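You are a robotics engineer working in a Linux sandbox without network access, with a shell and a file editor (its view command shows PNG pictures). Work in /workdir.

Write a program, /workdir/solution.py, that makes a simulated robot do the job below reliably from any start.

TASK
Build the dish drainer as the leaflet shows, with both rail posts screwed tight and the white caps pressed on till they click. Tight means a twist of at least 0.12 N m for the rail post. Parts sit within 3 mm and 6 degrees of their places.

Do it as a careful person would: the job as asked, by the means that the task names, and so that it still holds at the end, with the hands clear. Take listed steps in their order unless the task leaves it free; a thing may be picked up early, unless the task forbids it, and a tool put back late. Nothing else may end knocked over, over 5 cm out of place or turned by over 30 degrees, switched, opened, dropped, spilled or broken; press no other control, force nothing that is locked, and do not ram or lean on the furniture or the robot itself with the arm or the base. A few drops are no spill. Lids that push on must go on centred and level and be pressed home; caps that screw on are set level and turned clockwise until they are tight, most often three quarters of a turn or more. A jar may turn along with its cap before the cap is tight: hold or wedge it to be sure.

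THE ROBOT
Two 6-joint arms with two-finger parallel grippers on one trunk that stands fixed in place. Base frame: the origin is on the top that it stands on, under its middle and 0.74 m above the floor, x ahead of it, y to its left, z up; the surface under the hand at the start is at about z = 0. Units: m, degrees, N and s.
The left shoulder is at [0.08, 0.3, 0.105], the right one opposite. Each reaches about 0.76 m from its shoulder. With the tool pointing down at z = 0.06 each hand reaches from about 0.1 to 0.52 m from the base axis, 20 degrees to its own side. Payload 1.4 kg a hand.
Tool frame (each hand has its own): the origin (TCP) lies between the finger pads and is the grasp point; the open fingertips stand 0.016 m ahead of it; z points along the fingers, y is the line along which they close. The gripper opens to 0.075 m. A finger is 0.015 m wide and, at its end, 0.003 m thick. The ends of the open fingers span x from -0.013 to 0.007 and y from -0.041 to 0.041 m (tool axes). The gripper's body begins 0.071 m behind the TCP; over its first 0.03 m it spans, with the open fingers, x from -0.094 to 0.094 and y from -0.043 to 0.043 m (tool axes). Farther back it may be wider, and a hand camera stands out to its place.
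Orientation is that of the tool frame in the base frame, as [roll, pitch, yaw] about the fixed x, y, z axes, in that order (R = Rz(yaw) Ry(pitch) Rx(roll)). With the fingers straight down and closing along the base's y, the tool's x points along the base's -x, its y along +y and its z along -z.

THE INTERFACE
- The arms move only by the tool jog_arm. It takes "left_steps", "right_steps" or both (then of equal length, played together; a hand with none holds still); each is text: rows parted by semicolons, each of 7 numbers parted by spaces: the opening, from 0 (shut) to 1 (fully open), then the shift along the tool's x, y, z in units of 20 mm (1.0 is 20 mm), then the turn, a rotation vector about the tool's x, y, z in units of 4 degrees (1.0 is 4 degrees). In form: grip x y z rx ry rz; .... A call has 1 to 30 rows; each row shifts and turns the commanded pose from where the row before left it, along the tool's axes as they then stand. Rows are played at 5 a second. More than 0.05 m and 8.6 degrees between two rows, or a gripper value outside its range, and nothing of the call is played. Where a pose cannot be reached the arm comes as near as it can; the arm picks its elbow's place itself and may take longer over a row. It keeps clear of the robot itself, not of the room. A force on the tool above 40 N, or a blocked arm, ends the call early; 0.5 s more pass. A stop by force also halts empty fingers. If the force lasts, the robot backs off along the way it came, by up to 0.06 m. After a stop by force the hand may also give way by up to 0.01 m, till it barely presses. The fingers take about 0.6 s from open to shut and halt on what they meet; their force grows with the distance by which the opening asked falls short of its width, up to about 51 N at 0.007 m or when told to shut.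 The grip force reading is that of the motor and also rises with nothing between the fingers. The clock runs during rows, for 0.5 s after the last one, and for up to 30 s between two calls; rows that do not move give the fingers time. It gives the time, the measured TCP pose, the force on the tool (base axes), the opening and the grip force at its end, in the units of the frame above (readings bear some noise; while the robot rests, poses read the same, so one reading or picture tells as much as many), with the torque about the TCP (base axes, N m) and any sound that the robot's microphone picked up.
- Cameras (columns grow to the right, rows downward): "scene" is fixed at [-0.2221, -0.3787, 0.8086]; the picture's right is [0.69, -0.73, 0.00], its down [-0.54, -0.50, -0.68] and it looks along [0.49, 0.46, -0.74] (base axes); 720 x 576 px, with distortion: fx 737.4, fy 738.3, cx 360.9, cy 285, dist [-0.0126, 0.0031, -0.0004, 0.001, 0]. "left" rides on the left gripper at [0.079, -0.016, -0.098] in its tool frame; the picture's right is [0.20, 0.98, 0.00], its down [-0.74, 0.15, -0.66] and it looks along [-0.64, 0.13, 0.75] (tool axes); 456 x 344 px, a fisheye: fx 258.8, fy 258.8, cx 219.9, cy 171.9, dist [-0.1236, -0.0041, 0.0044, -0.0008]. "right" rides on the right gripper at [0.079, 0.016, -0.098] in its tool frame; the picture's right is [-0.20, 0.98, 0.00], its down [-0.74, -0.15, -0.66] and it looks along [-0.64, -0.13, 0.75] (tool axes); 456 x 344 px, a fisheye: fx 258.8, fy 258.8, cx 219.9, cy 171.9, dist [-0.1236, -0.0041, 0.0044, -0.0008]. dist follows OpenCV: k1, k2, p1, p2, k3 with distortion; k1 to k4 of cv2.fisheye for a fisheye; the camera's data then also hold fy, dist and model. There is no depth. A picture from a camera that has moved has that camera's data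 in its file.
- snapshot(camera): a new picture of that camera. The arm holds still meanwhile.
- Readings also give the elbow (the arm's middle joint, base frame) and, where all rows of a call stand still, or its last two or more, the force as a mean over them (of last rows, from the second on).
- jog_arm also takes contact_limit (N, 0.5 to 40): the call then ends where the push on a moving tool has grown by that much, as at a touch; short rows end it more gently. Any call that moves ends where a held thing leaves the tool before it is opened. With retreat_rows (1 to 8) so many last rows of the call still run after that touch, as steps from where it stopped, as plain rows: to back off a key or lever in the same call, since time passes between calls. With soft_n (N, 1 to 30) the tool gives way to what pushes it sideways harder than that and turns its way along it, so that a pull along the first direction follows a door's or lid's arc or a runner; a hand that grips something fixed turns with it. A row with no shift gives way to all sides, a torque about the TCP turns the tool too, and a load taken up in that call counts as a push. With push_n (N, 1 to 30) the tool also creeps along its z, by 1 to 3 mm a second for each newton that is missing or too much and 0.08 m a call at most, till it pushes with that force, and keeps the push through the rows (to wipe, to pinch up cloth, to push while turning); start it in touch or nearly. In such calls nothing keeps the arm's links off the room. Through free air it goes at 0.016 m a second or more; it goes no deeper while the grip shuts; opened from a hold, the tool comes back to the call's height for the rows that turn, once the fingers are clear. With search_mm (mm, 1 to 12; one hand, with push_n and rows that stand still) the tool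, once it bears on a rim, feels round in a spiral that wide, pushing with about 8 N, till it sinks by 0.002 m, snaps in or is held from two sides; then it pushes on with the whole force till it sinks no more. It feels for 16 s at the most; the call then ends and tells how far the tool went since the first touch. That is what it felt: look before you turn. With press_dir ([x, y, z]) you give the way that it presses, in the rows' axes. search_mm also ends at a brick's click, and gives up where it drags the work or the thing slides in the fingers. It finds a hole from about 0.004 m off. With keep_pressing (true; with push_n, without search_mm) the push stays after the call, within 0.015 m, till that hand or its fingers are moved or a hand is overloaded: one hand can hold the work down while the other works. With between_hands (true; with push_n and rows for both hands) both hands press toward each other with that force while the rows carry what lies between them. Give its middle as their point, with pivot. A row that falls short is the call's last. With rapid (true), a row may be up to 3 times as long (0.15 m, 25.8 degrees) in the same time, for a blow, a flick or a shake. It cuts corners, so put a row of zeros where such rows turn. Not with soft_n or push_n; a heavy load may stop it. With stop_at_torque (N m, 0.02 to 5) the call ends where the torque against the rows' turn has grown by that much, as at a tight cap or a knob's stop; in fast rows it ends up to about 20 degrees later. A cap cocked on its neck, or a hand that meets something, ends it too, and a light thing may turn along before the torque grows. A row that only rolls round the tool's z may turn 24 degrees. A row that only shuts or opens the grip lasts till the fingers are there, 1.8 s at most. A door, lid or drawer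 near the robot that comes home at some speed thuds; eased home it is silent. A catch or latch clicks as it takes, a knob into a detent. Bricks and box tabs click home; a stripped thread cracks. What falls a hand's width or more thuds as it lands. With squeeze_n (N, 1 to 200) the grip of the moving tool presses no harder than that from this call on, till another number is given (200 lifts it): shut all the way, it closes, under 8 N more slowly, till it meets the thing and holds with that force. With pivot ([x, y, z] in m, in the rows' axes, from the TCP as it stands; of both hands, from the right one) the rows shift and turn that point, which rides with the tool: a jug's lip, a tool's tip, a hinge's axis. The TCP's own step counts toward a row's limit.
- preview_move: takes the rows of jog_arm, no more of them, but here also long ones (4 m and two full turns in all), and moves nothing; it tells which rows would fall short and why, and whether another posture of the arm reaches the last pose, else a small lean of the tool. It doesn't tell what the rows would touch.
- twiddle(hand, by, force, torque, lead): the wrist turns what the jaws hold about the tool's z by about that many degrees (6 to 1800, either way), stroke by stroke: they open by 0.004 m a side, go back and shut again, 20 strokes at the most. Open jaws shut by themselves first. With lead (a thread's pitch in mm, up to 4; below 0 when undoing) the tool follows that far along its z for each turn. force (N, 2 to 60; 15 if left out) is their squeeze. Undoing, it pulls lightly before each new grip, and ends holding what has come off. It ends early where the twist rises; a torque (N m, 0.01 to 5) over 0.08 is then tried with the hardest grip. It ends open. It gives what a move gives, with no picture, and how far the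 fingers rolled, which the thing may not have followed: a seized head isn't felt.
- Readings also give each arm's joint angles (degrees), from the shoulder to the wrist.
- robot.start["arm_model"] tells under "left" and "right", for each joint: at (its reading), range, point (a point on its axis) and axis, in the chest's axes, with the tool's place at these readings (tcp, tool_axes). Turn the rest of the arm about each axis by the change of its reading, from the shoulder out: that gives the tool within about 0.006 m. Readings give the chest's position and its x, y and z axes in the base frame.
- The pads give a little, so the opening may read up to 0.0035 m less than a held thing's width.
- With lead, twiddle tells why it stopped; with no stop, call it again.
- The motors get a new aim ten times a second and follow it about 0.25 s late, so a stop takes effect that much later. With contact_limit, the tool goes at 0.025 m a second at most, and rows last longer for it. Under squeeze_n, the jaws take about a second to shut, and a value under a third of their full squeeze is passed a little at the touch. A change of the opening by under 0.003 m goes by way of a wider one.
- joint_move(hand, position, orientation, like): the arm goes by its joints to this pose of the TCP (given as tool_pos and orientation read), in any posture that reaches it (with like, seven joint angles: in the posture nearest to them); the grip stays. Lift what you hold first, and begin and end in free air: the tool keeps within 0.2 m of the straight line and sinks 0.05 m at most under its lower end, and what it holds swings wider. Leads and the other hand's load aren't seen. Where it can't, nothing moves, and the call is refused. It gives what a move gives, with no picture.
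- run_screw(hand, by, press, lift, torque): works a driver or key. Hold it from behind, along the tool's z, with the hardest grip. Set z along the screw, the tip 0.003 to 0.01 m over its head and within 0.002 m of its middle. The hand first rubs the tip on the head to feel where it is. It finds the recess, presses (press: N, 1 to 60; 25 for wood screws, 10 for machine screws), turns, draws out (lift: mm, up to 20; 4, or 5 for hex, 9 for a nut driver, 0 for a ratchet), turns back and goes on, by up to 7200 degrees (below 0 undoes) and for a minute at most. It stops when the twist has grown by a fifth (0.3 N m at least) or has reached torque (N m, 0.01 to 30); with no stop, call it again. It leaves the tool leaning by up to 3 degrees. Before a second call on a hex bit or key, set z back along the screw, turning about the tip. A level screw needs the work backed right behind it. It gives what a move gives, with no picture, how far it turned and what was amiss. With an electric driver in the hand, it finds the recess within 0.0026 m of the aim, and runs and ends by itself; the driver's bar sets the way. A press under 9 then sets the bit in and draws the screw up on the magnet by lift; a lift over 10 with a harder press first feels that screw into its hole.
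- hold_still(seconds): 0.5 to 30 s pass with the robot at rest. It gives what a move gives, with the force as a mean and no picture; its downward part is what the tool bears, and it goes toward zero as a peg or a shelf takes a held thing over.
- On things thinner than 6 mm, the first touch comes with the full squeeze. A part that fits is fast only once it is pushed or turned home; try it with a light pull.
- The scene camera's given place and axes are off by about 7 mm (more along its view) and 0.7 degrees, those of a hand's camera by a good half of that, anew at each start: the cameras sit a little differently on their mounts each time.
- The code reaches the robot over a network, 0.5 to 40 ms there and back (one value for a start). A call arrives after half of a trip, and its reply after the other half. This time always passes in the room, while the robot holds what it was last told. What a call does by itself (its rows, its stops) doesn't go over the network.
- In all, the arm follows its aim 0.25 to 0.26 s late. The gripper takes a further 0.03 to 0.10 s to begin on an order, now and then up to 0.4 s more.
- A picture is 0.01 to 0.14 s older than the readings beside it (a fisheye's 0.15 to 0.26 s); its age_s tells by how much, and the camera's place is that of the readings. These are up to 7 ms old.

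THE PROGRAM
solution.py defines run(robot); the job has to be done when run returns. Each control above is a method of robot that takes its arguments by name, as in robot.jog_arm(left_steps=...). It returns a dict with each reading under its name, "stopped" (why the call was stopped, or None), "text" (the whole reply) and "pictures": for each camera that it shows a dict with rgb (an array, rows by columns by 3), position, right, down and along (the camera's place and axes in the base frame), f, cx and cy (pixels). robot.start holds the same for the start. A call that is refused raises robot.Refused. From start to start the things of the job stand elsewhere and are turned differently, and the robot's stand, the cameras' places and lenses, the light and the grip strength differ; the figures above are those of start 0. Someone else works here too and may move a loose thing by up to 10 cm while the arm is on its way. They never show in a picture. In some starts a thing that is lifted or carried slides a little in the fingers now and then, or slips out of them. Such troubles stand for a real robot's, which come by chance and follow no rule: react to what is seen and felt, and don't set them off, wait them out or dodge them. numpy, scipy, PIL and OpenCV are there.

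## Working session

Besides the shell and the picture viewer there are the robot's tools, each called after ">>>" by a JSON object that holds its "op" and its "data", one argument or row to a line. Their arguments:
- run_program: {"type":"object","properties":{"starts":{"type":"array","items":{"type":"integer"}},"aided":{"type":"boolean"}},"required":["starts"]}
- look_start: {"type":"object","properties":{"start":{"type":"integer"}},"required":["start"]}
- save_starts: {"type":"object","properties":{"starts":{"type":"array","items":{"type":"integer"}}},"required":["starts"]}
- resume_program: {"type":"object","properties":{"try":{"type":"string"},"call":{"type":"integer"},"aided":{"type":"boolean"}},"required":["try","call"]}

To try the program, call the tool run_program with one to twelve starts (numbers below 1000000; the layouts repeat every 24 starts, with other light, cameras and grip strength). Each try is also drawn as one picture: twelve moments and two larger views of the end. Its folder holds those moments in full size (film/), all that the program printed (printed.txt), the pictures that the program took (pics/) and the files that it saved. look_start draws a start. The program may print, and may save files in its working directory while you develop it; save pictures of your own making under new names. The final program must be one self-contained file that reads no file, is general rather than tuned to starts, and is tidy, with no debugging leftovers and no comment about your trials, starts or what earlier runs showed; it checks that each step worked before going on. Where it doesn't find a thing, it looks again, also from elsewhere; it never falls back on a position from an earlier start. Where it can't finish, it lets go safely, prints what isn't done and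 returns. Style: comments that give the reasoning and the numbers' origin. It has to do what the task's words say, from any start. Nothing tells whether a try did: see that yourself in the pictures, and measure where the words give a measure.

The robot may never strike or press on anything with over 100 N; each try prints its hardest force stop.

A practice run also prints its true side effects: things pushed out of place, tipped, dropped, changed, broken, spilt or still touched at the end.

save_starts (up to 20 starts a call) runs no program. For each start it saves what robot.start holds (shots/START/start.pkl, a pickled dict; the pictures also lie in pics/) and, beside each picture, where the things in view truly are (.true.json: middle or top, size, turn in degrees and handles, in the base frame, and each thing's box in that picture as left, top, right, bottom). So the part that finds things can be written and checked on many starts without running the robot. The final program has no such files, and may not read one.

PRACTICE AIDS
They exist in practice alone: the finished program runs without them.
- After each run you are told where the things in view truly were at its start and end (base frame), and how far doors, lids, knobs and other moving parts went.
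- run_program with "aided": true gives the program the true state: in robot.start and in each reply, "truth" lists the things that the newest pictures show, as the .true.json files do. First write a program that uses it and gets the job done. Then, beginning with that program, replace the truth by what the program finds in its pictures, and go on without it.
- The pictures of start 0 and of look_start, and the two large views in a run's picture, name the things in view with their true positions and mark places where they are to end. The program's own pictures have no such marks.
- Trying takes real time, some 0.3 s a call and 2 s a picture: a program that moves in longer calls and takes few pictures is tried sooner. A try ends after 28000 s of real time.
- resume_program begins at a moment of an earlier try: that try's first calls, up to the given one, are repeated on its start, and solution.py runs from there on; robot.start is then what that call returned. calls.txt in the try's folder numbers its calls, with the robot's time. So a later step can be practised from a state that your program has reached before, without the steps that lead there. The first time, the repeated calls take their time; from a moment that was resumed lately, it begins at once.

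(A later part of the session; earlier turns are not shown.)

```bash
cd /workdir && cat src/10_geom.py src/20_view.py src/40_base.py
```

```text
from collections import namedtuple
from contextlib import contextmanager
from itertools import islice, product

import cv2
import numpy as np
from scipy.ndimage import distance_transform_edt, map_coordinates
from scipy.sparse.csgraph import dijkstra
from scipy.spatial.transform import Rotation

MM = 0.001
DEG = np.pi / 180
EX, EY, EZ = np.eye(3)


# ---------------------------------------------------------------- geometry
# Poses are 4 x 4 matrices; every helper also takes stacks of them.

def norm(v):
    return np.linalg.norm(v, axis=-1)


def unit(v):
    return v / (norm(v)[..., None] + 1e-12)


def wrap(angle):
    return (angle + np.pi) % (2 * np.pi) - np.pi


def ramp(values, low, high):
    return np.clip((values - low) / (high - low), 0, 1)


def pose(position=(0, 0, 0), turn=np.eye(3)):
    position, turn = np.asarray(position, float), np.asarray(turn, float)
    T = np.zeros(np.broadcast_shapes(position.shape[:-1], turn.shape[:-2]) + (4, 4))
    T[..., :3, :3], T[..., :3, 3], T[..., 3, 3] = turn, position, 1
    return T


def shift(x=0.0, y=0.0, z=0.0):
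    return pose(np.stack(np.broadcast_arrays(x, y, z), -1))


def spin(axis, angle):
    """A turn about the x (0), y (1) or z (2) axis."""
    i, j = (axis + 1) % 3, (axis + 2) % 3
    T = np.tile(np.eye(4), np.shape(angle) + (1, 1))
    T[..., i, i] = T[..., j, j] = np.cos(angle)
    T[..., j, i] = np.sin(angle)
    T[..., i, j] = -T[..., j, i]
    return T


def nudge(v):
    """The pose of six numbers: a shift, then a rotation vector."""
    return pose(v[:3], cv2.Rodrigues(np.array(v[3:6], float))[0])


def turn_of(T):
    return Rotation.from_matrix(T[..., :3, :3]).as_rotvec()


def inverse(T):
    back = np.swapaxes(T[..., :3, :3], -1, -2)
    return pose(-(back @ T[..., :3, 3:])[..., 0], back)


def apply(T, points):
    points = np.asarray(points, float)
    if points.ndim == 1:
        return T[..., :3, :3] @ points + T[..., :3, 3]
    return points @ np.swapaxes(T[..., :3, :3], -1, -2) + T[..., None, :3, 3]


def flat_pose(x, y, yaw, z=0.0):
    return shift(x, y, z) @ spin(2, yaw)


def yaw_of(T):
    return np.arctan2(T[..., 1, 0], T[..., 0, 0])


def circle(radius, count, z=0.0):
    a = np.arange(count) * 2 * np.pi / count
    return np.stack([radius * np.cos(a), radius * np.sin(a), np.full(count, z)], -1)


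def grid(*axes):
    return np.stack(np.meshgrid(*axes, indexing="ij"), -1).reshape(-1, len(axes))


def jacobian(function, x, step=1e-6):
    value = function(x)
    return value, np.stack([(function(x + step * e) - value) / step for e in np.eye(len(x))], -1)


# ---------------------------------------------------------------- pictures

EDGE_NOISE = 0.5    # px; edges scatter by 0.1 to 0.2 px, but neighbouring ones err together


class View:
    """A picture with its lens and the camera's pose (x right, y down, z along the view)."""

    def __init__(self, picture):
        self.rgb = np.asarray(picture["rgb"], np.float32)
        self.focal = np.array([picture["f"], picture.get("fy", picture["f"])])
        self.centre = np.array([picture["cx"], picture["cy"]])
        self.fisheye = picture.get("model") == "fisheye"
        self.dist = np.asarray(picture.get("dist", np.zeros(5)), float)
        axes = np.array([picture["right"], picture["down"], picture["along"]], float).T
        self.pose = pose(picture["position"], Rotation.from_matrix(axes).as_matrix())
        self.size = np.array(self.rgb.shape[1::-1])
        self.smooth = cv2.GaussianBlur(self.rgb, (0, 0), 0.7)
        self.arm = None
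        # Where the room shows: off the border and, for a fisheye, inside its image circle.
        self.open = np.zeros(self.rgb.shape[:2], np.uint8)
        self.open[3:-3, 3:-3] = 1
        if self.fisheye:
            rows, columns = np.indices(self.open.shape)
            self.open[np.hypot(columns - self.centre[0], rows - self.centre[1]) > 0.89 * self.focal[0]] = 0

    @property
    def eye(self):
        return self.pose[:3, 3]

    def lens(self, points):
        """Pixels of points given in the camera's axes."""
        k = self.dist
        if self.fisheye:
            r = np.hypot(points[..., 0], points[..., 1]) + 1e-12
            t = np.minimum(np.arctan2(r, points[..., 2]), 1.5)
            s = t * t
            scale = t * (1 + s * (k[0] + s * (k[1] + s * (k[2] + s * k[3])))) / r
            return self.centre + self.focal * points[..., :2] * scale[..., None]
        depth = np.maximum(points[..., 2], 0.05)
        x, y = points[..., 0] / depth, points[..., 1] / depth
        s = np.minimum(x * x + y * y, 1.5)
        g = 1 + s * (k[0] + s * (k[1] + s * k[4]))
        return self.centre + self.focal * np.stack([x * g + 2 * k[2] * x * y + k[3] * (s + 2 * x * x),
                                                    y * g + 2 * k[3] * x * y + k[2] * (s + 2 * y * y)], -1)

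    def project(self, points):
        return self.lens((np.asarray(points) - self.eye) @ self.pose[:3, :3])

    def shows(self, pixels):
        at = np.clip(np.round(pixels), 0, self.size - 1).astype(int)
        return self.open[at[..., 1], at[..., 0]] > 0

    def rays(self, pixels):
        """Unit directions, in base axes, of pixels."""
        m = (np.asarray(pixels, float) - self.centre) / self.focal
        if self.fisheye:
            angles = np.linspace(0, 1.5, 1500)
            radii = (self.lens(np.stack([np.sin(angles), 0 * angles, np.cos(angles)], -1)) - self.centre) / self.focal
            t = np.interp(norm(m), radii[:, 0], angles)[..., None]
            d = np.concatenate([unit(m) * np.sin(t), np.cos(t)], -1)
        else:
            d = np.concatenate([m, np.ones_like(m[..., :1])], -1)
            for _ in range(6):
                d[..., :2] += m - (self.lens(d) - self.centre) / self.focal
        return unit(d) @ self.pose[:3, :3].T

    def on_level(self, pixels, z):
        """Where the rays of these pixels come down to the height z."""
        d = self.rays(pixels)
        return self.eye + d * ((z - self.eye[2]) / np.minimum(d[..., 2], -1e-3))[..., None]


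def sample(image, pixels):
    """Bilinear values of an image at pixels; a last axis of channels is kept."""
    at = [pixels[..., 1], pixels[..., 0]]
    if image.ndim == 2:
        return map_coordinates(image, at, order=1, mode="nearest")
    return np.stack([map_coordinates(image[..., c], at, order=1, mode="nearest") for c in range(image.shape[2])], -1)


def edge_normals(view, points, tangents, outward):
    """Pixels of outline points, and the picture's unit normals that point off the thing."""
    pixels = view.project(points)
    along = unit(view.project(points + 1e-4 * tangents) - pixels)
    normals = np.stack([along[..., 1], -along[..., 0]], -1)
    side = ((view.project(points + 1e-4 * outward) - pixels) * normals).sum(-1)
    return pixels, normals * np.where(side < 0, -1, 1)[..., None]


def find_edges(view, pixels, normals, reach, likeness):
    """The offset along each normal of the best colour edge near by, and a weight from 0 to 1 for it.

    likeness is an image that is high on the thing; only edges at which it falls outward count.
    """
    steps = np.arange(-reach - 1.5, reach + 1.51, 0.5)
    line = pixels[:, None] + steps[:, None] * normals[:, None]
    colour = sample(view.smooth, line)
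    slope = norm(colour[:, 2:] - colour[:, :-2])
    before, peak, after = slope[:, :-2], slope[:, 1:-1], slope[:, 2:]
    steps, line = steps[2:-2], line[:, 2:-2]
    merit = np.where((peak >= before) & (peak > after) & (peak > 3), peak / (peak + 15), 0)
    if likeness is not None:
        fall = sample(likeness, line - 2 * normals[:, None]) - sample(likeness, line + 2 * normals[:, None])
        merit = merit * np.clip(fall / 0.15, 0, 1)
    rows, best = np.arange(len(pixels)), (merit * np.exp(-(steps / reach) ** 2)).argmax(1)
    before, peak, after = before[rows, best], peak[rows, best], after[rows, best]
    offset = steps[best] + np.clip(0.25 * (after - before) / np.maximum(2 * peak - before - after, 1e-6), -0.5, 0.5)
    return offset, merit[rows, best]


def fit_edges(view, outline, spread, likeness, reaches=(5, 3, 2, 1.5), start=None, usable=None):
    """Fits the numbers x of outline(x) -> (points, tangents, outward) to the picture's edges.

    spread is how far each number may be from zero. Gives x, what the edges alone tell about x
    (an information matrix), and for each usable outline point whether an edge confirms it.
    """
    x = np.zeros(len(spread)) if start is None else np.array(start, float)
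    prior = np.diag(np.asarray(spread, float) ** -2)
    for reach in reaches:
        points, tangents, outward = outline(x)
        pixels, normals = edge_normals(view, points, tangents, outward)
        seen = view.shows(pixels) if usable is None else view.shows(pixels) & usable(points)
        offset, merit = find_edges(view, pixels, normals, reach, likeness)
        edges, merit = pixels + offset[:, None] * normals, merit * seen
        miss, J = jacobian(lambda y: ((view.project(outline(y)[0]) - edges) * normals).sum(1), x)
        step = np.zeros(len(x))
        for width in (reach, 0.5 * reach, 0.25 * reach, 0.25 * reach):
            weight = merit / (1 + ((miss + J @ step) / width) ** 2) ** 2 / EDGE_NOISE ** 2
            information = J.T @ (weight[:, None] * J)
            step = -np.linalg.solve(information + prior, J.T @ (weight * miss) + prior @ x)
        x = x + step
    return x, information, ((np.abs(miss + J @ step) < 1.0) & (merit > 0.15))[seen]


def contrast(view, outline, shifts, likeness, usable=None):
    """For each shift of an outline, how clearly the thing is inside it and something else outside."""
    points, tangents, outward = outline
    normals = edge_normals(view, points, tangents, outward)[1]
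    pixels = view.project(points + shifts[:, None])
    if likeness is None:
        # Any edge that runs the outline's way counts, unless it is much darker inside than the rest, as a hole's rim is.
        inside, outside, ahead, behind = [sample(view.smooth, pixels + 1.2 * way * step)
                                          for step in (normals, normals[:, ::-1] * [1, -1]) for way in (-1, 1)]
        edge = np.maximum(norm(inside - outside) - norm(ahead - behind), 0)
        fall = edge / (edge + 15) * ramp(norm(inside) / (np.median(norm(inside), 1, keepdims=True) + 1), 0.5, 0.8) - 0.3
    else:
        fall = sample(likeness, pixels - 2 * normals) - sample(likeness, pixels + 2 * normals)
    seen = view.shows(pixels) if usable is None else view.shows(pixels) & usable(points)
    return (np.clip(fall, -0.3, 0.6) * seen).sum(1)


# ---------------------------------------------------------------- the base board
# Its frame: origin under its middle, x along it toward the cup's end, y toward the posts' side.

BOARD = np.array([320, 170, 28]) * MM
BACK_ROW, FRONT_ROW, GLASS_HOLES, POST_HOLES = range(0, 5), range(5, 10), range(10, 13), range(13, 15)
HOLES = np.array([(-135 + 40 * i, 15, 28) for i in range(5)] + [(-135 + 40 * i, -55, 28) for i in range(5)]
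                 + [(65, 15, 28), (65, -60, 28), (130, -60, 28), (-135, 69, 28), (65, 69, 28)]) * MM
HOLE_RADIUS, INSERT_RADIUS = 6.2 * MM, 4.2 * MM
RECESS, RECESS_RADIUS = np.array([122, 30, 28]) * MM, 29 * MM


def join(*outlines):
    return tuple(np.concatenate(parts) for parts in zip(*outlines))


def placed(T, outline):
    return apply(T, outline[0]), outline[1] @ T[:3, :3].T, outline[2] @ T[:3, :3].T


def hole_outline(centre, radius, count=10):
    spokes = circle(1, count)
    return centre + radius * spokes, np.cross(EZ, spokes), -spokes


def line_outline(a, b, outward, spacing):
    count = max(int(norm(b - a) / spacing), 4)
    return np.linspace(a, b, count + 2)[1:-1], np.tile(unit(b - a), (count, 1)), np.tile(outward, (count, 1))


def top_outline(size, spacing):
    corners = np.array([(1, 1, 2), (-1, 1, 2), (-1, -1, 2), (1, -1, 2), (1, 1, 2)]) * size / 2
    return join(*[line_outline(a, b, np.cross(unit(b - a), EZ), spacing) for a, b in zip(corners, corners[1:])])


def dark_spots(view):
    """Middles of the small dark blobs that have plain light wood all round them."""
    red = view.smooth[..., 0]
    around = cv2.morphologyEx(red, cv2.MORPH_CLOSE, cv2.getStructuringElement(cv2.MORPH_ELLIPSE, (27, 27)))
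    count, labels, stats, _ = cv2.connectedComponentsWithStats((red < 0.65 * around).astype(np.uint8))
    spots = []
    for label in range(1, count):
        x, y, w, h, area = stats[label]
        if not 5 <= area <= 500 or area < 0.5 * w * h or min(x, y) < 4:
            continue
        window = np.s_[y - 4:y + h + 4, x - 4:x + w + 4]
        distance = cv2.distanceTransform((labels[window] != label).astype(np.uint8), cv2.DIST_L2, 3)
        ring = view.smooth[window][(distance > 2) & (distance <= 4)]
        colour = np.median(ring, 0)
        weight = np.clip((0.85 - red[window] / colour[0]) / 0.4, 0, 1) * (distance <= 2)
        if colour[0] > 1.4 * colour[2] and ring[:, 0].std() < 0.14 * colour[0] and weight.sum() > 2:
            rows, columns = np.indices(weight.shape)
            spots.append(np.array([(weight * columns).sum(), (weight * rows).sum()]) / weight.sum() + [x - 4, y - 4])
    return np.reshape(spots, (-1, 2))


def match_holes(view):
    """The board's pose from its pattern of holes alone, wherever it lies, with the number of holes that agree."""
    spots = dark_spots(view)
    if len(spots) < 6:
        return None, 0
    seen, model = view.on_level(spots, BOARD[2]) @ [1, 1j, 0], HOLES @ [1, 1j, 0]
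    # Every pair of spots laid on every pair of holes of about that distance gives a guess.
    (i, j), (a, b) = np.triu_indices(len(seen), 1), np.nonzero(1 - np.eye(len(model)))
    span = (seen[j] - seen[i])[:, None]
    turn = span / (model[b] - model[a])
    k, m = np.nonzero((np.abs(np.abs(turn) - 1) < 0.15) & (np.abs(span) > 0.06) & (np.abs(span) < 0.15))
    turn, origin = turn[k, m], seen[i[k]] - turn[k, m] * model[a[m]]
    gaps = np.abs((turn[:, None] * model + origin[:, None])[..., None] - seen)
    wood = view.smooth[..., 0] > 1.45 * view.smooth[..., 2]
    inner = top_outline(BOARD - [0.02, 0.02, 0], 0.02)[0]
    prior = np.diag(np.array([0.1, 0.1, 0.012, 3 * DEG, 3 * DEG, 1]) ** -2.0)
    best, tried = (0, None, 0), set()
    for guess in np.argsort(-np.exp(-(gaps.min(2) / 0.008) ** 2).sum(1))[:300]:
        nearest, close = gaps[guess].argmin(1), gaps[guess].min(1) < 0.008
        key = tuple(np.where(close, nearest, -1))
        if key in tried or len(tried) >= 12:
            continue
        tried.add(key)
        T, x = flat_pose(origin[guess].real, origin[guess].imag, np.angle(turn[guess])), np.zeros(6)
        for gate in (6, 4, 2, 1.2, 1.2):
            miss, J = jacobian(lambda y: (view.project(apply(T @ nudge(y), HOLES)) - spots[nearest])[close].ravel(), x)
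            x = x - np.linalg.solve(J.T @ J / EDGE_NOISE ** 2 + prior, J.T @ miss / EDGE_NOISE ** 2 + prior @ x)
            off = norm(view.project(apply(T @ nudge(x), HOLES))[:, None] - spots)
            nearest, close = off.argmin(1), off.min(1) < gate
        # The rows repeat every 40 mm; a guess that is one hole off has its margin off the wood.
        margin = view.project(apply(T @ nudge(x), inner))
        bare = (view.shows(margin) & (sample(wood.astype(float), margin) < 0.5)).sum()
        score = np.exp(-off.min(1) ** 2).sum() - 0.1 * x @ prior @ x - 0.1 * bare
        if score > best[0]:
            best = (score, T @ nudge(x), close.sum())
    return best[1:]


class Calibration:
    """A Kalman filter for both arms' errors and the board's place, fed with the board's pose in hand pictures."""

    def __init__(self, arms, board):
        self.arms = arms
        self.state = np.r_[np.zeros(2 * len(ERROR_SPREAD)), board[:2, 3], yaw_of(board)]
        self.doubt = np.diag(np.r_[ERROR_SPREAD, ERROR_SPREAD, 0.1, 0.1, 0.5] ** 2)

    @property
    def board(self):
        return flat_pose(*self.state[-3:])

    def loosen(self, by):
        """Allows for the board having been pushed about this far since it was last seen."""
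        self.doubt[-3:, -3:] += np.diag([by, by, by / 0.15]) ** 2

    def replace(self, board):
        self.state[-3:] = np.r_[board[:2, 3], yaw_of(board)]
        self.loosen(0.02)

    def update(self, view, board, information):
        """Takes in one sighting; gives the board's pose in that view under the new calibration."""
        arm, n = view.arm, len(ERROR_SPREAD)
        index = np.r_[np.arange(n) + n * self.arms.index(arm), 2 * n + np.arange(3)]
        in_tool = arm.mount @ inverse(view.pose) @ board

        def miss(x):
            gap = inverse(arm.true_pose(view.q, x[:n]) @ nudge(x[-6:]) @ in_tool) @ flat_pose(*x[n:n + 3])
            return np.r_[gap[:3, 3], turn_of(gap)]

        # What the error model cannot explain is about half a millimetre and a tenth of a degree at the tool.
        unexplained = np.diag([0.5 * MM] * 3 + [0.12 * DEG] * 3) ** 2
        sighting = np.linalg.inv(information + np.diag(np.array([0.03] * 3 + [0.2] * 3) ** -2.0))
        state = self.state
        for attempt in range(3):
            value, J = jacobian(miss, np.r_[state[index], np.zeros(6)])
            H = np.zeros((6, len(state)))
            H[:, index] = J[:, :-6]
            value = value + H @ (self.state - state)
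            noise = sighting + J[:, -6:] @ unexplained @ J[:, -6:].T
            self.surprise = value @ np.linalg.solve(H @ self.doubt @ H.T + noise, value)
            if attempt == 1 and self.surprise > 30:
                self.loosen(0.05)
            gain = self.doubt @ H.T @ np.linalg.inv(H @ self.doubt @ H.T + noise)
            state = self.state - gain @ value
        self.state, self.doubt = state, self.doubt - gain @ H @ self.doubt
        for k, each in enumerate(self.arms):
            each.error = state[k * n:(k + 1) * n]
        view.pose = arm.true_pose(view.q) @ arm.mount
        return arm.true_pose(view.q) @ in_tool


def fit_board(view, guess, empty=range(13), usable=None, reaches=(4, 2.5, 1.5)):
    holes = [hole_outline(HOLES[k], INSERT_RADIUS if k in POST_HOLES else HOLE_RADIUS) for k in empty]
    shape = join(top_outline(BOARD, 0.01), *holes)
    likeness = np.log(np.maximum(view.smooth[..., 0] - view.smooth[..., 2], 0) + 15)
    x, information, hits = fit_edges(view, lambda x: placed(guess @ nudge(x), shape),
                                     [0.01, 0.01, 0.005, 1.5 * DEG, 1.5 * DEG, 3 * DEG], likeness, reaches, usable=usable)
    return guess @ nudge(x), information, hits
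```

```bash
cd /workdir && cat src/85_fit.py src/90_job.py
```

```text
# ---------------------------------------------------------------- fitting parts

# A leaning end catches in its hole from 0 to 9 mm short of it, and up to 1.5 mm beside it.
# Where it lands, try by try (mm along and across the drag):
LANDINGS = [(-3.5, 0), (-6, 0), (-4, 1.5), (-4, -1.5), (-1, 0), (-9, 0)]
PEG_SWAY = 7.0              # mm; how far the top of a glass peg gives way in its loose hole
PUSHES = (6.0, 15.0, 22.0)  # N; most parts sink under the first, and a cap clicks at about 12 N
MAX_BEND = 10 * DEG         # the farthest that a push may take a joint's aim from the joint
SCREW_SQUEEZE = 42.0        # N; the pads slip round a post at about 0.3 N m then, which is tight and spares the thread
TIGHT = 0.14                # N m beyond the wrist's own friction; the task asks for 0.12
SEATED = 2.2 * MM           # the task allows 3 mm, and the pictures tell a height to within 1 mm


def squared(local):
    """The nearest pose, in tool axes, at which a part lies centred and flat between the pads."""
    across = local[:3, :3] @ unit(local[1, :3] * [1, 1, 0])
    local = pose(PAD) @ nudge(np.r_[0, 0, 0, np.cross(across, EY)]) @ pose(-PAD) @ local
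    return shift(y=-local[1, 3]) @ local


class Fitter:
    """The hand work: taking a part, easing it into its place, and making it fast."""

    def __init__(self, world, eyes, survey, planner):
        self.world, self.eyes, self.survey, self.planner = world, eyes, survey, planner

    def take(self, carry):
        """Grips a part; tells False, before touching it, if it has to be planned for anew."""
        part, arm, kind = carry.part, carry.arm, carry.part.kind
        planned = carry.place @ carry.hold
        grasp = inverse(part.pose) @ planned
        self.world.go(arm, arm.joints_for(shift(z=clear_above(part, planned)) @ planned), carry.opening)
        if not self.survey.sight(part, [self.eyes.look(arm)]) > STILL_THERE:
            self.survey.doubt(part)
        tool = part.pose @ grasp
        if norm((tool - planned)[:3, 3]) > 9 * MM:
            return False
        spare = apply(tool, FINGERTIPS)[:, 2].min() - part.skin[:, 2].min()
        # A low part leaves no room for an error in height, so the fingertips go on till they touch what it lies on.
        rises = np.r_[np.arange(clear_above(part, tool), 14 * MM, -7 * MM), np.array([11, 8, 6, 5]) * MM]
        arm.settle(arm.joints_for(shift(z=rises + max(-spare, 0)) @ tool), PAD)
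        arm.move(arm.joints_for(shift(z=np.linspace(4 * MM + max(-spare, 0), -(spare + 2 * MM) * (spare < 8 * MM), 4)) @ tool))
        trace('  at', apply(inverse(arm.pose), tool[:3, 3]) * 1000, 'tips', (apply(arm.pose, FINGERTIPS)[:, 2].min() - part.skin[:, 2].min()) * 1000, arm.force)
        arm.grip(0.0, squeeze_n=200)
        trace('  gripped', arm.width * 1000, arm.reply[arm.side + '_gripper_force'])
        if not arm.grips(kind):
            self.survey.doubted.append(part)
            raise Setback(f"the {kind.name} is not between the fingers")
        # The jaws centre the part and square it to their pads.
        local = inverse(arm.pose) @ tool
        local = pose(local[:3, 3] * [1, 0, 1]) @ spin(1, turn_of(local)[1]) @ inverse(carry.hold)
        part.put(arm.pose @ local, arm)
        arm.held = part
        return True

    def see_held(self, arm, view):
        """Finds how far the part has slid or turned between the pads; the farther, the clearer the picture must be."""
        part, kind, tool = arm.held, arm.held.kind, arm.pose
        pad, expected, trials = tool @ pose(PAD), tool @ squared(part.local), []
        # Slides along the part, sideways on the pads, and toward one pad.
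        slides = grid(np.linspace(-1, 1, 25) * max(kind.half.max() / 4, 5 * MM), np.arange(-4, 5, 2) * MM, [-0.6 * MM, 0, 0.6 * MM])
        for turn in np.arange(-30, 31, 1.5) * DEG:
            place = pad @ spin(1, turn) @ inverse(pad) @ expected
            along = place[:3, 2 if kind.round else 0]
            axes = np.c_[along, np.cross(tool[:3, 1], along), tool[:3, 1]]
            rarity = np.log1p((slides / [3 * MM, 1.5 * MM, MM]) ** 2).sum(1) + np.log1p((turn / (1.5 * DEG)) ** 2)
            scores = contrast(view, kind.outline(place, view.eye), slides @ axes.T, None) - 0.5 * rarity
            trials.append((scores.max(), pose(axes @ slides[scores.argmax()]) @ place, pose(pad[:3, 3], axes)))
        _, place, frame = max(trials, key=lambda trial: trial[0])
        outline = placed(inverse(frame), kind.outline(place, view.eye))
        x, _, hits = fit_edges(view, lambda x: placed(frame @ nudge(x), outline),
                               [MM, 0.5 * MM, 0.3 * MM, 0.1 * DEG, 0.3 * DEG, 0.3 * DEG], None, (2, 1.5))
        place = frame @ nudge(x) @ inverse(frame) @ place
        trace('  held', hits.sum() / (len(hits) + 3), (apply(place, part.kind.low * EZ) - apply(expected, part.kind.low * EZ)) @ frame[:3, :3] * 1000, turn_of(place @ inverse(expected)) @ frame[:3, :3] / DEG)
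        part.put(place if hits.sum() > 0.5 * len(hits) + 2 else expected, arm)

    def approach(self, arm, site, way):
        """Brings the held part over its place, and looks at both. way(place, side) gives the part's pose there."""
        part = arm.held
        (cost,), (place,), (side,) = self.planner.stances(arm, part, site, inverse(part.local)[None])
        if np.isinf(cost):
            raise Setback(f"the {part.kind.name} cannot be placed as it is held")
        turn = inverse(site.pose) @ place
        self.world.go(arm, arm.joints_for(way(place, side) @ inverse(part.local)))
        view = self.eyes.look(arm)
        if site.parent and self.survey.sight(site.parent, [view]) < STILL_THERE:
            self.survey.doubt(site.parent)
        self.see_held(arm, view)
        return site.pose @ turn, side

    def set_down(self, arm, site):
        """Lowers the held part onto the table till it rests there."""
        place = self.approach(arm, site, lambda place, _: shift(z=HOVER) @ place)[0]
        rises = np.array([11, 8, 5, 2, 0, -2, -3]) * MM
        arm.move(arm.joints_for(shift(z=rises) @ place @ inverse(arm.held.local)))

    def offer(self, arm, site, landing):
        """Starts the held part in its place; tells whether it went in.

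        Holes have no lead-in and the arm is good to a millimetre or two only. So the part lands leaning, short of
        its place, is dragged till its low edge catches, and is stood up there with a little wiggle.
        """
        part, kind = arm.held, arm.held.kind

        def axes(place, side):
            """Along the drag, across it, and up."""
            toward = drag_of(kind, place @ leaning(kind, side))
            return np.array([toward, np.cross(EZ, toward), EZ])

        def poses(place, side, rows):
            """Rows give the lower end's way along the drag and height over the rim in mm, and the share of the lean."""
            return np.array([pose([way, landing[1], height + site.depth / MM] @ axes(place, side) * MM)
                             @ place @ leaning(kind, side * share) for way, height, share in rows])

        stance = self.approach(arm, site, lambda *stance: poses(*stance, [(landing[0], HOVER / MM, 1)])[0])
        self.eyes.calibration.loosen(1.5 * MM)
        frame, end = axes(*stance), apply(part.local, kind.low * EZ)

        def path(rows):
            return arm.joints_for(poses(*stance, rows) @ inverse(part.local))

        def move(rows, forces=np.zeros(3), still=0):
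            """Gives where the lower end has got to, in mm."""
            arm.move(path(rows), forces=forces @ frame, point=end, still=still)
            gap = frame @ (apply(arm.pose, end) - apply(site.pose, (kind.low + site.depth) * EZ)) / MM
            trace('    end', gap, frame[:2] @ part.pose[:3, 2] / DEG, frame @ arm.force)
            return gap

        give, sway = frame @ arm.give(end) @ frame.T, PEG_SWAY * (kind is CAP)
        trace('  offer side', stance[1], landing, 'give', give[2] * 1000, np.diag(give)[:2] * 1000, 'lever', norm(end - PAD) * 1000)
        arm.settle(path([(landing[0], z, 1) for z in (11, 7, 4.5, 3.5)]), end)
        landed = move([(landing[0], z, 1) for z in (1.5, -0.5, -2.5)])
        # The soft wrist turns a push along the drag into a rise; the downward force has to outweigh that.
        ways = np.linspace(min(landed[0], -2), 2 + sway, 4 + int((max(-landed[0], 0) + sway) / 2))[1:]
        drag = np.minimum(1.3 + 0.6 * np.arange(len(ways)), 2.5)
        down = np.clip((drag * give[2, 0] + 3 * MM) / give[2, 2], 2.5, 6)
        steer = np.clip((landing[1] - landed[1]) / max(-landed[0], 3), -0.4, 0.4)
        across = steer * drag + 0.3 * (-1) ** np.arange(len(ways))
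        dragged = move([(way, landed[2] - 1, 1) for way in ways], np.c_[drag, across, -down], 1)
        if dragged[0] > 9 + 1.5 * sway and dragged[2] > landed[2] - 2:
            return False
        # Way, depth and lean of the end; force along the drag, across it, and up.
        rows = np.array([(1, -3, 0.8, 2, 0.8, -4), (1, -4, 0.6, 2, -0.8, -4), (1, -5, 0.4, 2, 0.8, -4), (1, -6, 0.2, 1.5, -0.8, -4),
                         (0, -7, 0, 1, 0.8, -4), (0, -8, 0, 0, -0.8, -4), (0, -9, 0, 0, 0, -4)])
        stood = move(rows[:, :3] * [1 + sway, 1, 1] + [0, landed[2], 0], rows[:, 3:])
        return stood[2] < max(landed[2], -0.5) - 4.5 and (kind is CUP or norm(stood[:2]) < 14)

    def press(self, arm, site):
        """Pushes the started part home along its axis, so that the loose base is not shoved; tells whether it is in."""
        part, kind = arm.held, arm.held.kind
        point = apply(part.local, kind.low * EZ)

        def height():
            return (part.pose - site.pose)[2, 3]

        for push in PUSHES:
            end = pose(apply(arm.pose, point))
            upright = end @ nudge(np.r_[0, 0, 0, np.cross(part.pose[:3, 2], EZ)]) @ inverse(end) @ arm.pose
            path = arm.joints_for(shift(z=-max(height(), MM) * np.array([0.4, 0.7] + [1] * 7)) @ upright)
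            push = min(push, MAX_BEND / np.abs(arm.rates(arm.q, point)[2] / STIFFNESS).max())
            # A little sideways force that goes round frees a part that has jammed askew.
            forces = np.outer(np.r_[np.linspace(4, push, 6), push, push / 2, 2], -EZ)
            arm.move(path, forces=forces + np.r_[circle(1.0, 3), circle(1.0, 3), np.zeros((3, 3))], point=point)
            trace('  pressed', push, (part.pose - site.pose)[:3, 3] * 1000, part.pose[:2, 2] / DEG, arm.force, self.clicked())
            if self.clicked() if kind is CAP else abs(height()) < 2.5 * MM:
                return True
            if height() < (-7 if kind is CAP else 0) * MM:
                break
        return abs(height()) < 7 * MM

    def clicked(self):
        """Whether a click has been heard since the last part was fitted."""
        return any(arm.clicked for arm in self.world.arms)

    def start_thread(self, arm, site):
        """Turns the post a little under a push, after which it stands by itself; tells whether it does.

        The stud sinks too little to be sure of it by the height. But one that stands beside its hole gives way to a
        light sideways push by some 10 mm each way, and one in its hole does not.
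        """
        post, turns = arm.held, spin(2, -np.arange(STROKE_STEP, FIRST_TURN + DEG, STROKE_STEP))
        place, stud = shift(z=THREAD) @ site.pose @ spin(2, yaw_of(inverse(site.pose) @ post.pose)), post.local[:3, 3]
        arm.move(arm.joints_for(place @ turns @ inverse(post.local)), forces=-PUSHES[0] * EZ, point=stud, still=1)
        trace('  started', (post.pose - site.pose)[:3, 3] * 1000, arm.force)
        rest, reached = np.tile(arm.q, (3, 1)), []
        for push in (1.3, -1.3, 0):
            arm.move(rest, forces=push * arm.pose[:3, 1] - 0.5 * EZ, point=stud)
            reached.append(apply(post.pose, POST.low * EZ))
        trace('  wiggled', (reached[0] - reached[1]) * 1000, (post.pose - site.pose)[:3, 3] * 1000)
        return norm(reached[0] - reached[1]) < 4 * MM and (post.pose - site.pose)[2, 3] < THREAD + 5 * MM

    def place(self, arm, site):
        """Puts the held part in a place and lets go of it. If it will not go in, it is put down to be taken anew."""
        part = arm.held
        fasten = self.start_thread if part.kind is POST and site.final else self.press
        if not site.depth:
            self.set_down(arm, site)
        elif not (site.has(part) and fasten(arm, site)):
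            if not any(self.offer(arm, site, landing) and fasten(arm, site) for landing in LANDINGS):
                self.planner.shun(arm, arm.q)
                if site.final:
                    self.put_down(arm)
                raise Setback(f"the {part.kind.name} does not go into its place")
        arm.grip(part.kind.width + PLAY)
        part.put(site.pose, site.parent)
        arm.held = None

    def put_down(self, arm):
        part, hold = arm.held, inverse(arm.held.local)[None]
        self.place(arm, min(self.planner.relays(part), key=lambda site: self.planner.stances(arm, part, site, hold)[0][0]))

    def screw(self, post):
        """Turns the started post clockwise, stroke by stroke, till it is down and two strokes running find it tight."""
        (arm, stroke), opening = self.planner.swing(post), POST.width + PLAY
        trace('  stroke', arm.side, len(stroke), np.arcsin(norm(stroke[0][:2, 2])) / DEG)
        self.world.go(arm, arm.joints_for(post.pose @ stroke[0]), opening)
        friction, tight = 0.08, 0
        # The thread takes about four turns.
        for count in range(int(2400 * DEG / ((len(stroke) - 1) * STROKE_STEP))):
            self.eyes.calibration.loosen(1.5 * MM)
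            view = self.eyes.look(arm)
            if self.survey.sight_base(view) < STILL_THERE:
                self.survey.doubt(post.parent)
            if tight >= (5 if self.height(post, [view]) > SEATED else 2):
                return
            path = arm.joints_for(post.pose @ stroke)
            arm.grip(0.0, squeeze_n=SCREW_SQUEEZE)
            if not arm.grips(POST):
                self.survey.doubted.append(post)
                raise Setback("the post is not between the fingers")
            arm.move(path[1:], forces=-(2.0 if count else 5.0) * EZ, point=inverse(stroke[0])[:3, 3])
            tight = tight + 1 if arm.twist > friction + TIGHT else 0
            trace('  turned', arm.twist, friction, arm.force, (arm.pose - post.pose @ stroke[-1])[:3, 3] * 1000, arm.reply.get('heard'))
            arm.grip(opening)
            arm.move(path[-2::-1], still=1)
            # The way back, with open jaws, shows the wrist's own friction.
            friction = (friction + max(-arm.twist, 0.06)) / 2
        raise Setback("the post does not get tight")

    def height(self, part, views):
        """How far the worst point of a part on the base is above its place; not a number if the pictures do not show it."""
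        frame = pose(part.pose[:3, 3], np.c_[EZ, EX, EY])
        spread = np.array([3 * MM, 0.3 * MM, 0.3 * MM, 0.3 * DEG, 0.5 * DEG, 0.5 * DEG])
        place, support = self.eyes.fit(part, views, (12 * MM, 0.1 * MM), spread, True, frame)
        trace('  seated', support, (place - part.pose)[:3, 3] * 1000, place[:2, 2] / DEG)
        return max((apply(place, part.kind.skin()) - part.skin)[:, 2], key=abs) if support > 0.55 else np.nan

    def confirm(self, arm, part):
        """Checks that a part sits in its place: a cap by its click, the others by a picture, or by some from elsewhere."""
        if part.kind is CAP:
            if not self.clicked():
                raise Setback("the cap has not clicked")
            return
        for look in (lambda: [self.eyes.look(arm)], lambda: self.eyes.tour(part.skin[::5], 3)):
            views = look()
            self.survey.sight(part.parent, views)
            height = self.height(part, views)
            if abs(height) < SEATED:
                return
        part.put(shift(z=np.nan_to_num(height)) @ part.pose, part.parent)
        self.survey.doubted.append(part)
        raise Setback(f"the {part.kind.name} is not seen to sit in its place")


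# ---------------------------------------------------------------- the job

TRIES = 12      # for each step; a regrasp, or a part that is found elsewhere, also takes one


class Job:
    def __init__(self, robot):
        self.robot, self.world = robot, World(robot)
        for arm in self.world.arms:
            arm.find_mount(robot.start["pictures"][arm.side])
        self.eyes = Eyes(self.world, robot.start["pictures"])
        self.survey, self.planner = Survey(self.world, self.eyes), Planner(self.world)
        self.fitter = Fitter(self.world, self.eyes, self.survey, self.planner)

    def persist(self, step, *arguments):
        """Repeats a step till it tells that it is done; after a setback, it goes on from how things are then."""
        self.planner.shunned, self.survey.vouched = [], []
        for _ in range(TRIES):
            try:
                self.regroup()
                if step(*arguments):
                    return True
            except (Setback, self.robot.Refused) as setback:
                trace('SETBACK')
                print(f"Setback: {setback}.")
                for arm in self.world.arms:
                    self.planner.shun(arm, arm.q)
        return False

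    def regroup(self):
        """Frees the hands of what they are not meant to hold, and looks for what has slipped out or is in doubt."""
        for arm in self.world.arms:
            part = arm.held
            if part and not arm.grips(part.kind):
                print(f"The {part.kind.name} has slipped out of the {arm.side} hand.")
                arm.held = None
                part.put(part.pose)
                self.world.things.remove(part)
                self.survey.doubted.append(part)
            if not arm.held and not arm.opening:
                arm.grip(arm.width + PLAY)
        self.survey.resolve()

    def advance(self, goal):
        """Carries a part to the goal, or nearer to it; tells whether it is fitted."""
        world, fitter = self.world, self.fitter
        parts = [part for part in world.of(goal.kind) if not part.fitted]
        if not parts:
            self.survey.locate(Thing(goal.kind, goal.pose))
            return False
        # What is in a hand, or on the base but not fitted, comes first; else the parts near the robot do.
        parts.sort(key=lambda part: norm(part.middle[:2] - [0.15, 0.05]))
        parts = ([part for part in parts if part.parent in world.arms]
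                 or [part for part in parts if part.parent is goal.parent or world.distances(part.skin, [goal.parent], FAR).min() < 2 * MM]
                 or parts)
        part, arm = parts[0], None
        if not (goal.kind is POST and part.parent is goal.parent and goal.has(part)):
            carry = self.planner.plan(parts, goal)
            part, arm = carry.part, carry.arm
            trace(goal.kind.name, arm.side, 'pitch', np.arctan2(carry.hold[0, 2], -carry.hold[2, 2]) / DEG, 'cost', self.planner.cost, part.middle * 1000, 'to', carry.site.middle * 1000, 't', arm.reply['clock'])
            if not arm.held and not fitter.take(carry):
                return False
            fitter.place(arm, carry.site)
            if carry.site is not goal:
                return False
        if goal.kind is POST:
            fitter.screw(part)
        else:
            fitter.confirm(arm, part)
        part.fitted = True
        for arm in world.arms:
            arm.clicked = False
        return True

    def withdraw(self):
        """Puts down what is still in a hand, and takes the hands away."""
        for arm in sorted(self.world.arms, key=lambda arm: -sweep(arm.q, PARKED)):
            if arm.held:
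                self.fitter.put_down(arm)
            self.world.park(arm)
        return True

    def build(self):
        """Gives the names of the parts that are not fitted."""
        if not self.survey.base and not self.persist(self.survey.first_look):
            return ["all parts"]
        goals = sites(self.survey.base)
        for count, goal in enumerate(goals):
            if skip(self, goal): continue  # trace
            checkpoint(self)  # trace
            if count and (goal.kind is not goals[count - 1].kind or goal.kind in (POST, CAP)):
                self.persist(self.survey.review)
            if not self.persist(self.advance, goal):
                return [goal.kind.name for goal in goals[count:]]
        return []


def run(robot):
    job = Job(robot)
    missing = job.build()
    job.persist(job.withdraw)
    print(f"Not fitted: {', '.join(missing)}." if missing else "The dish drainer is built.")
```

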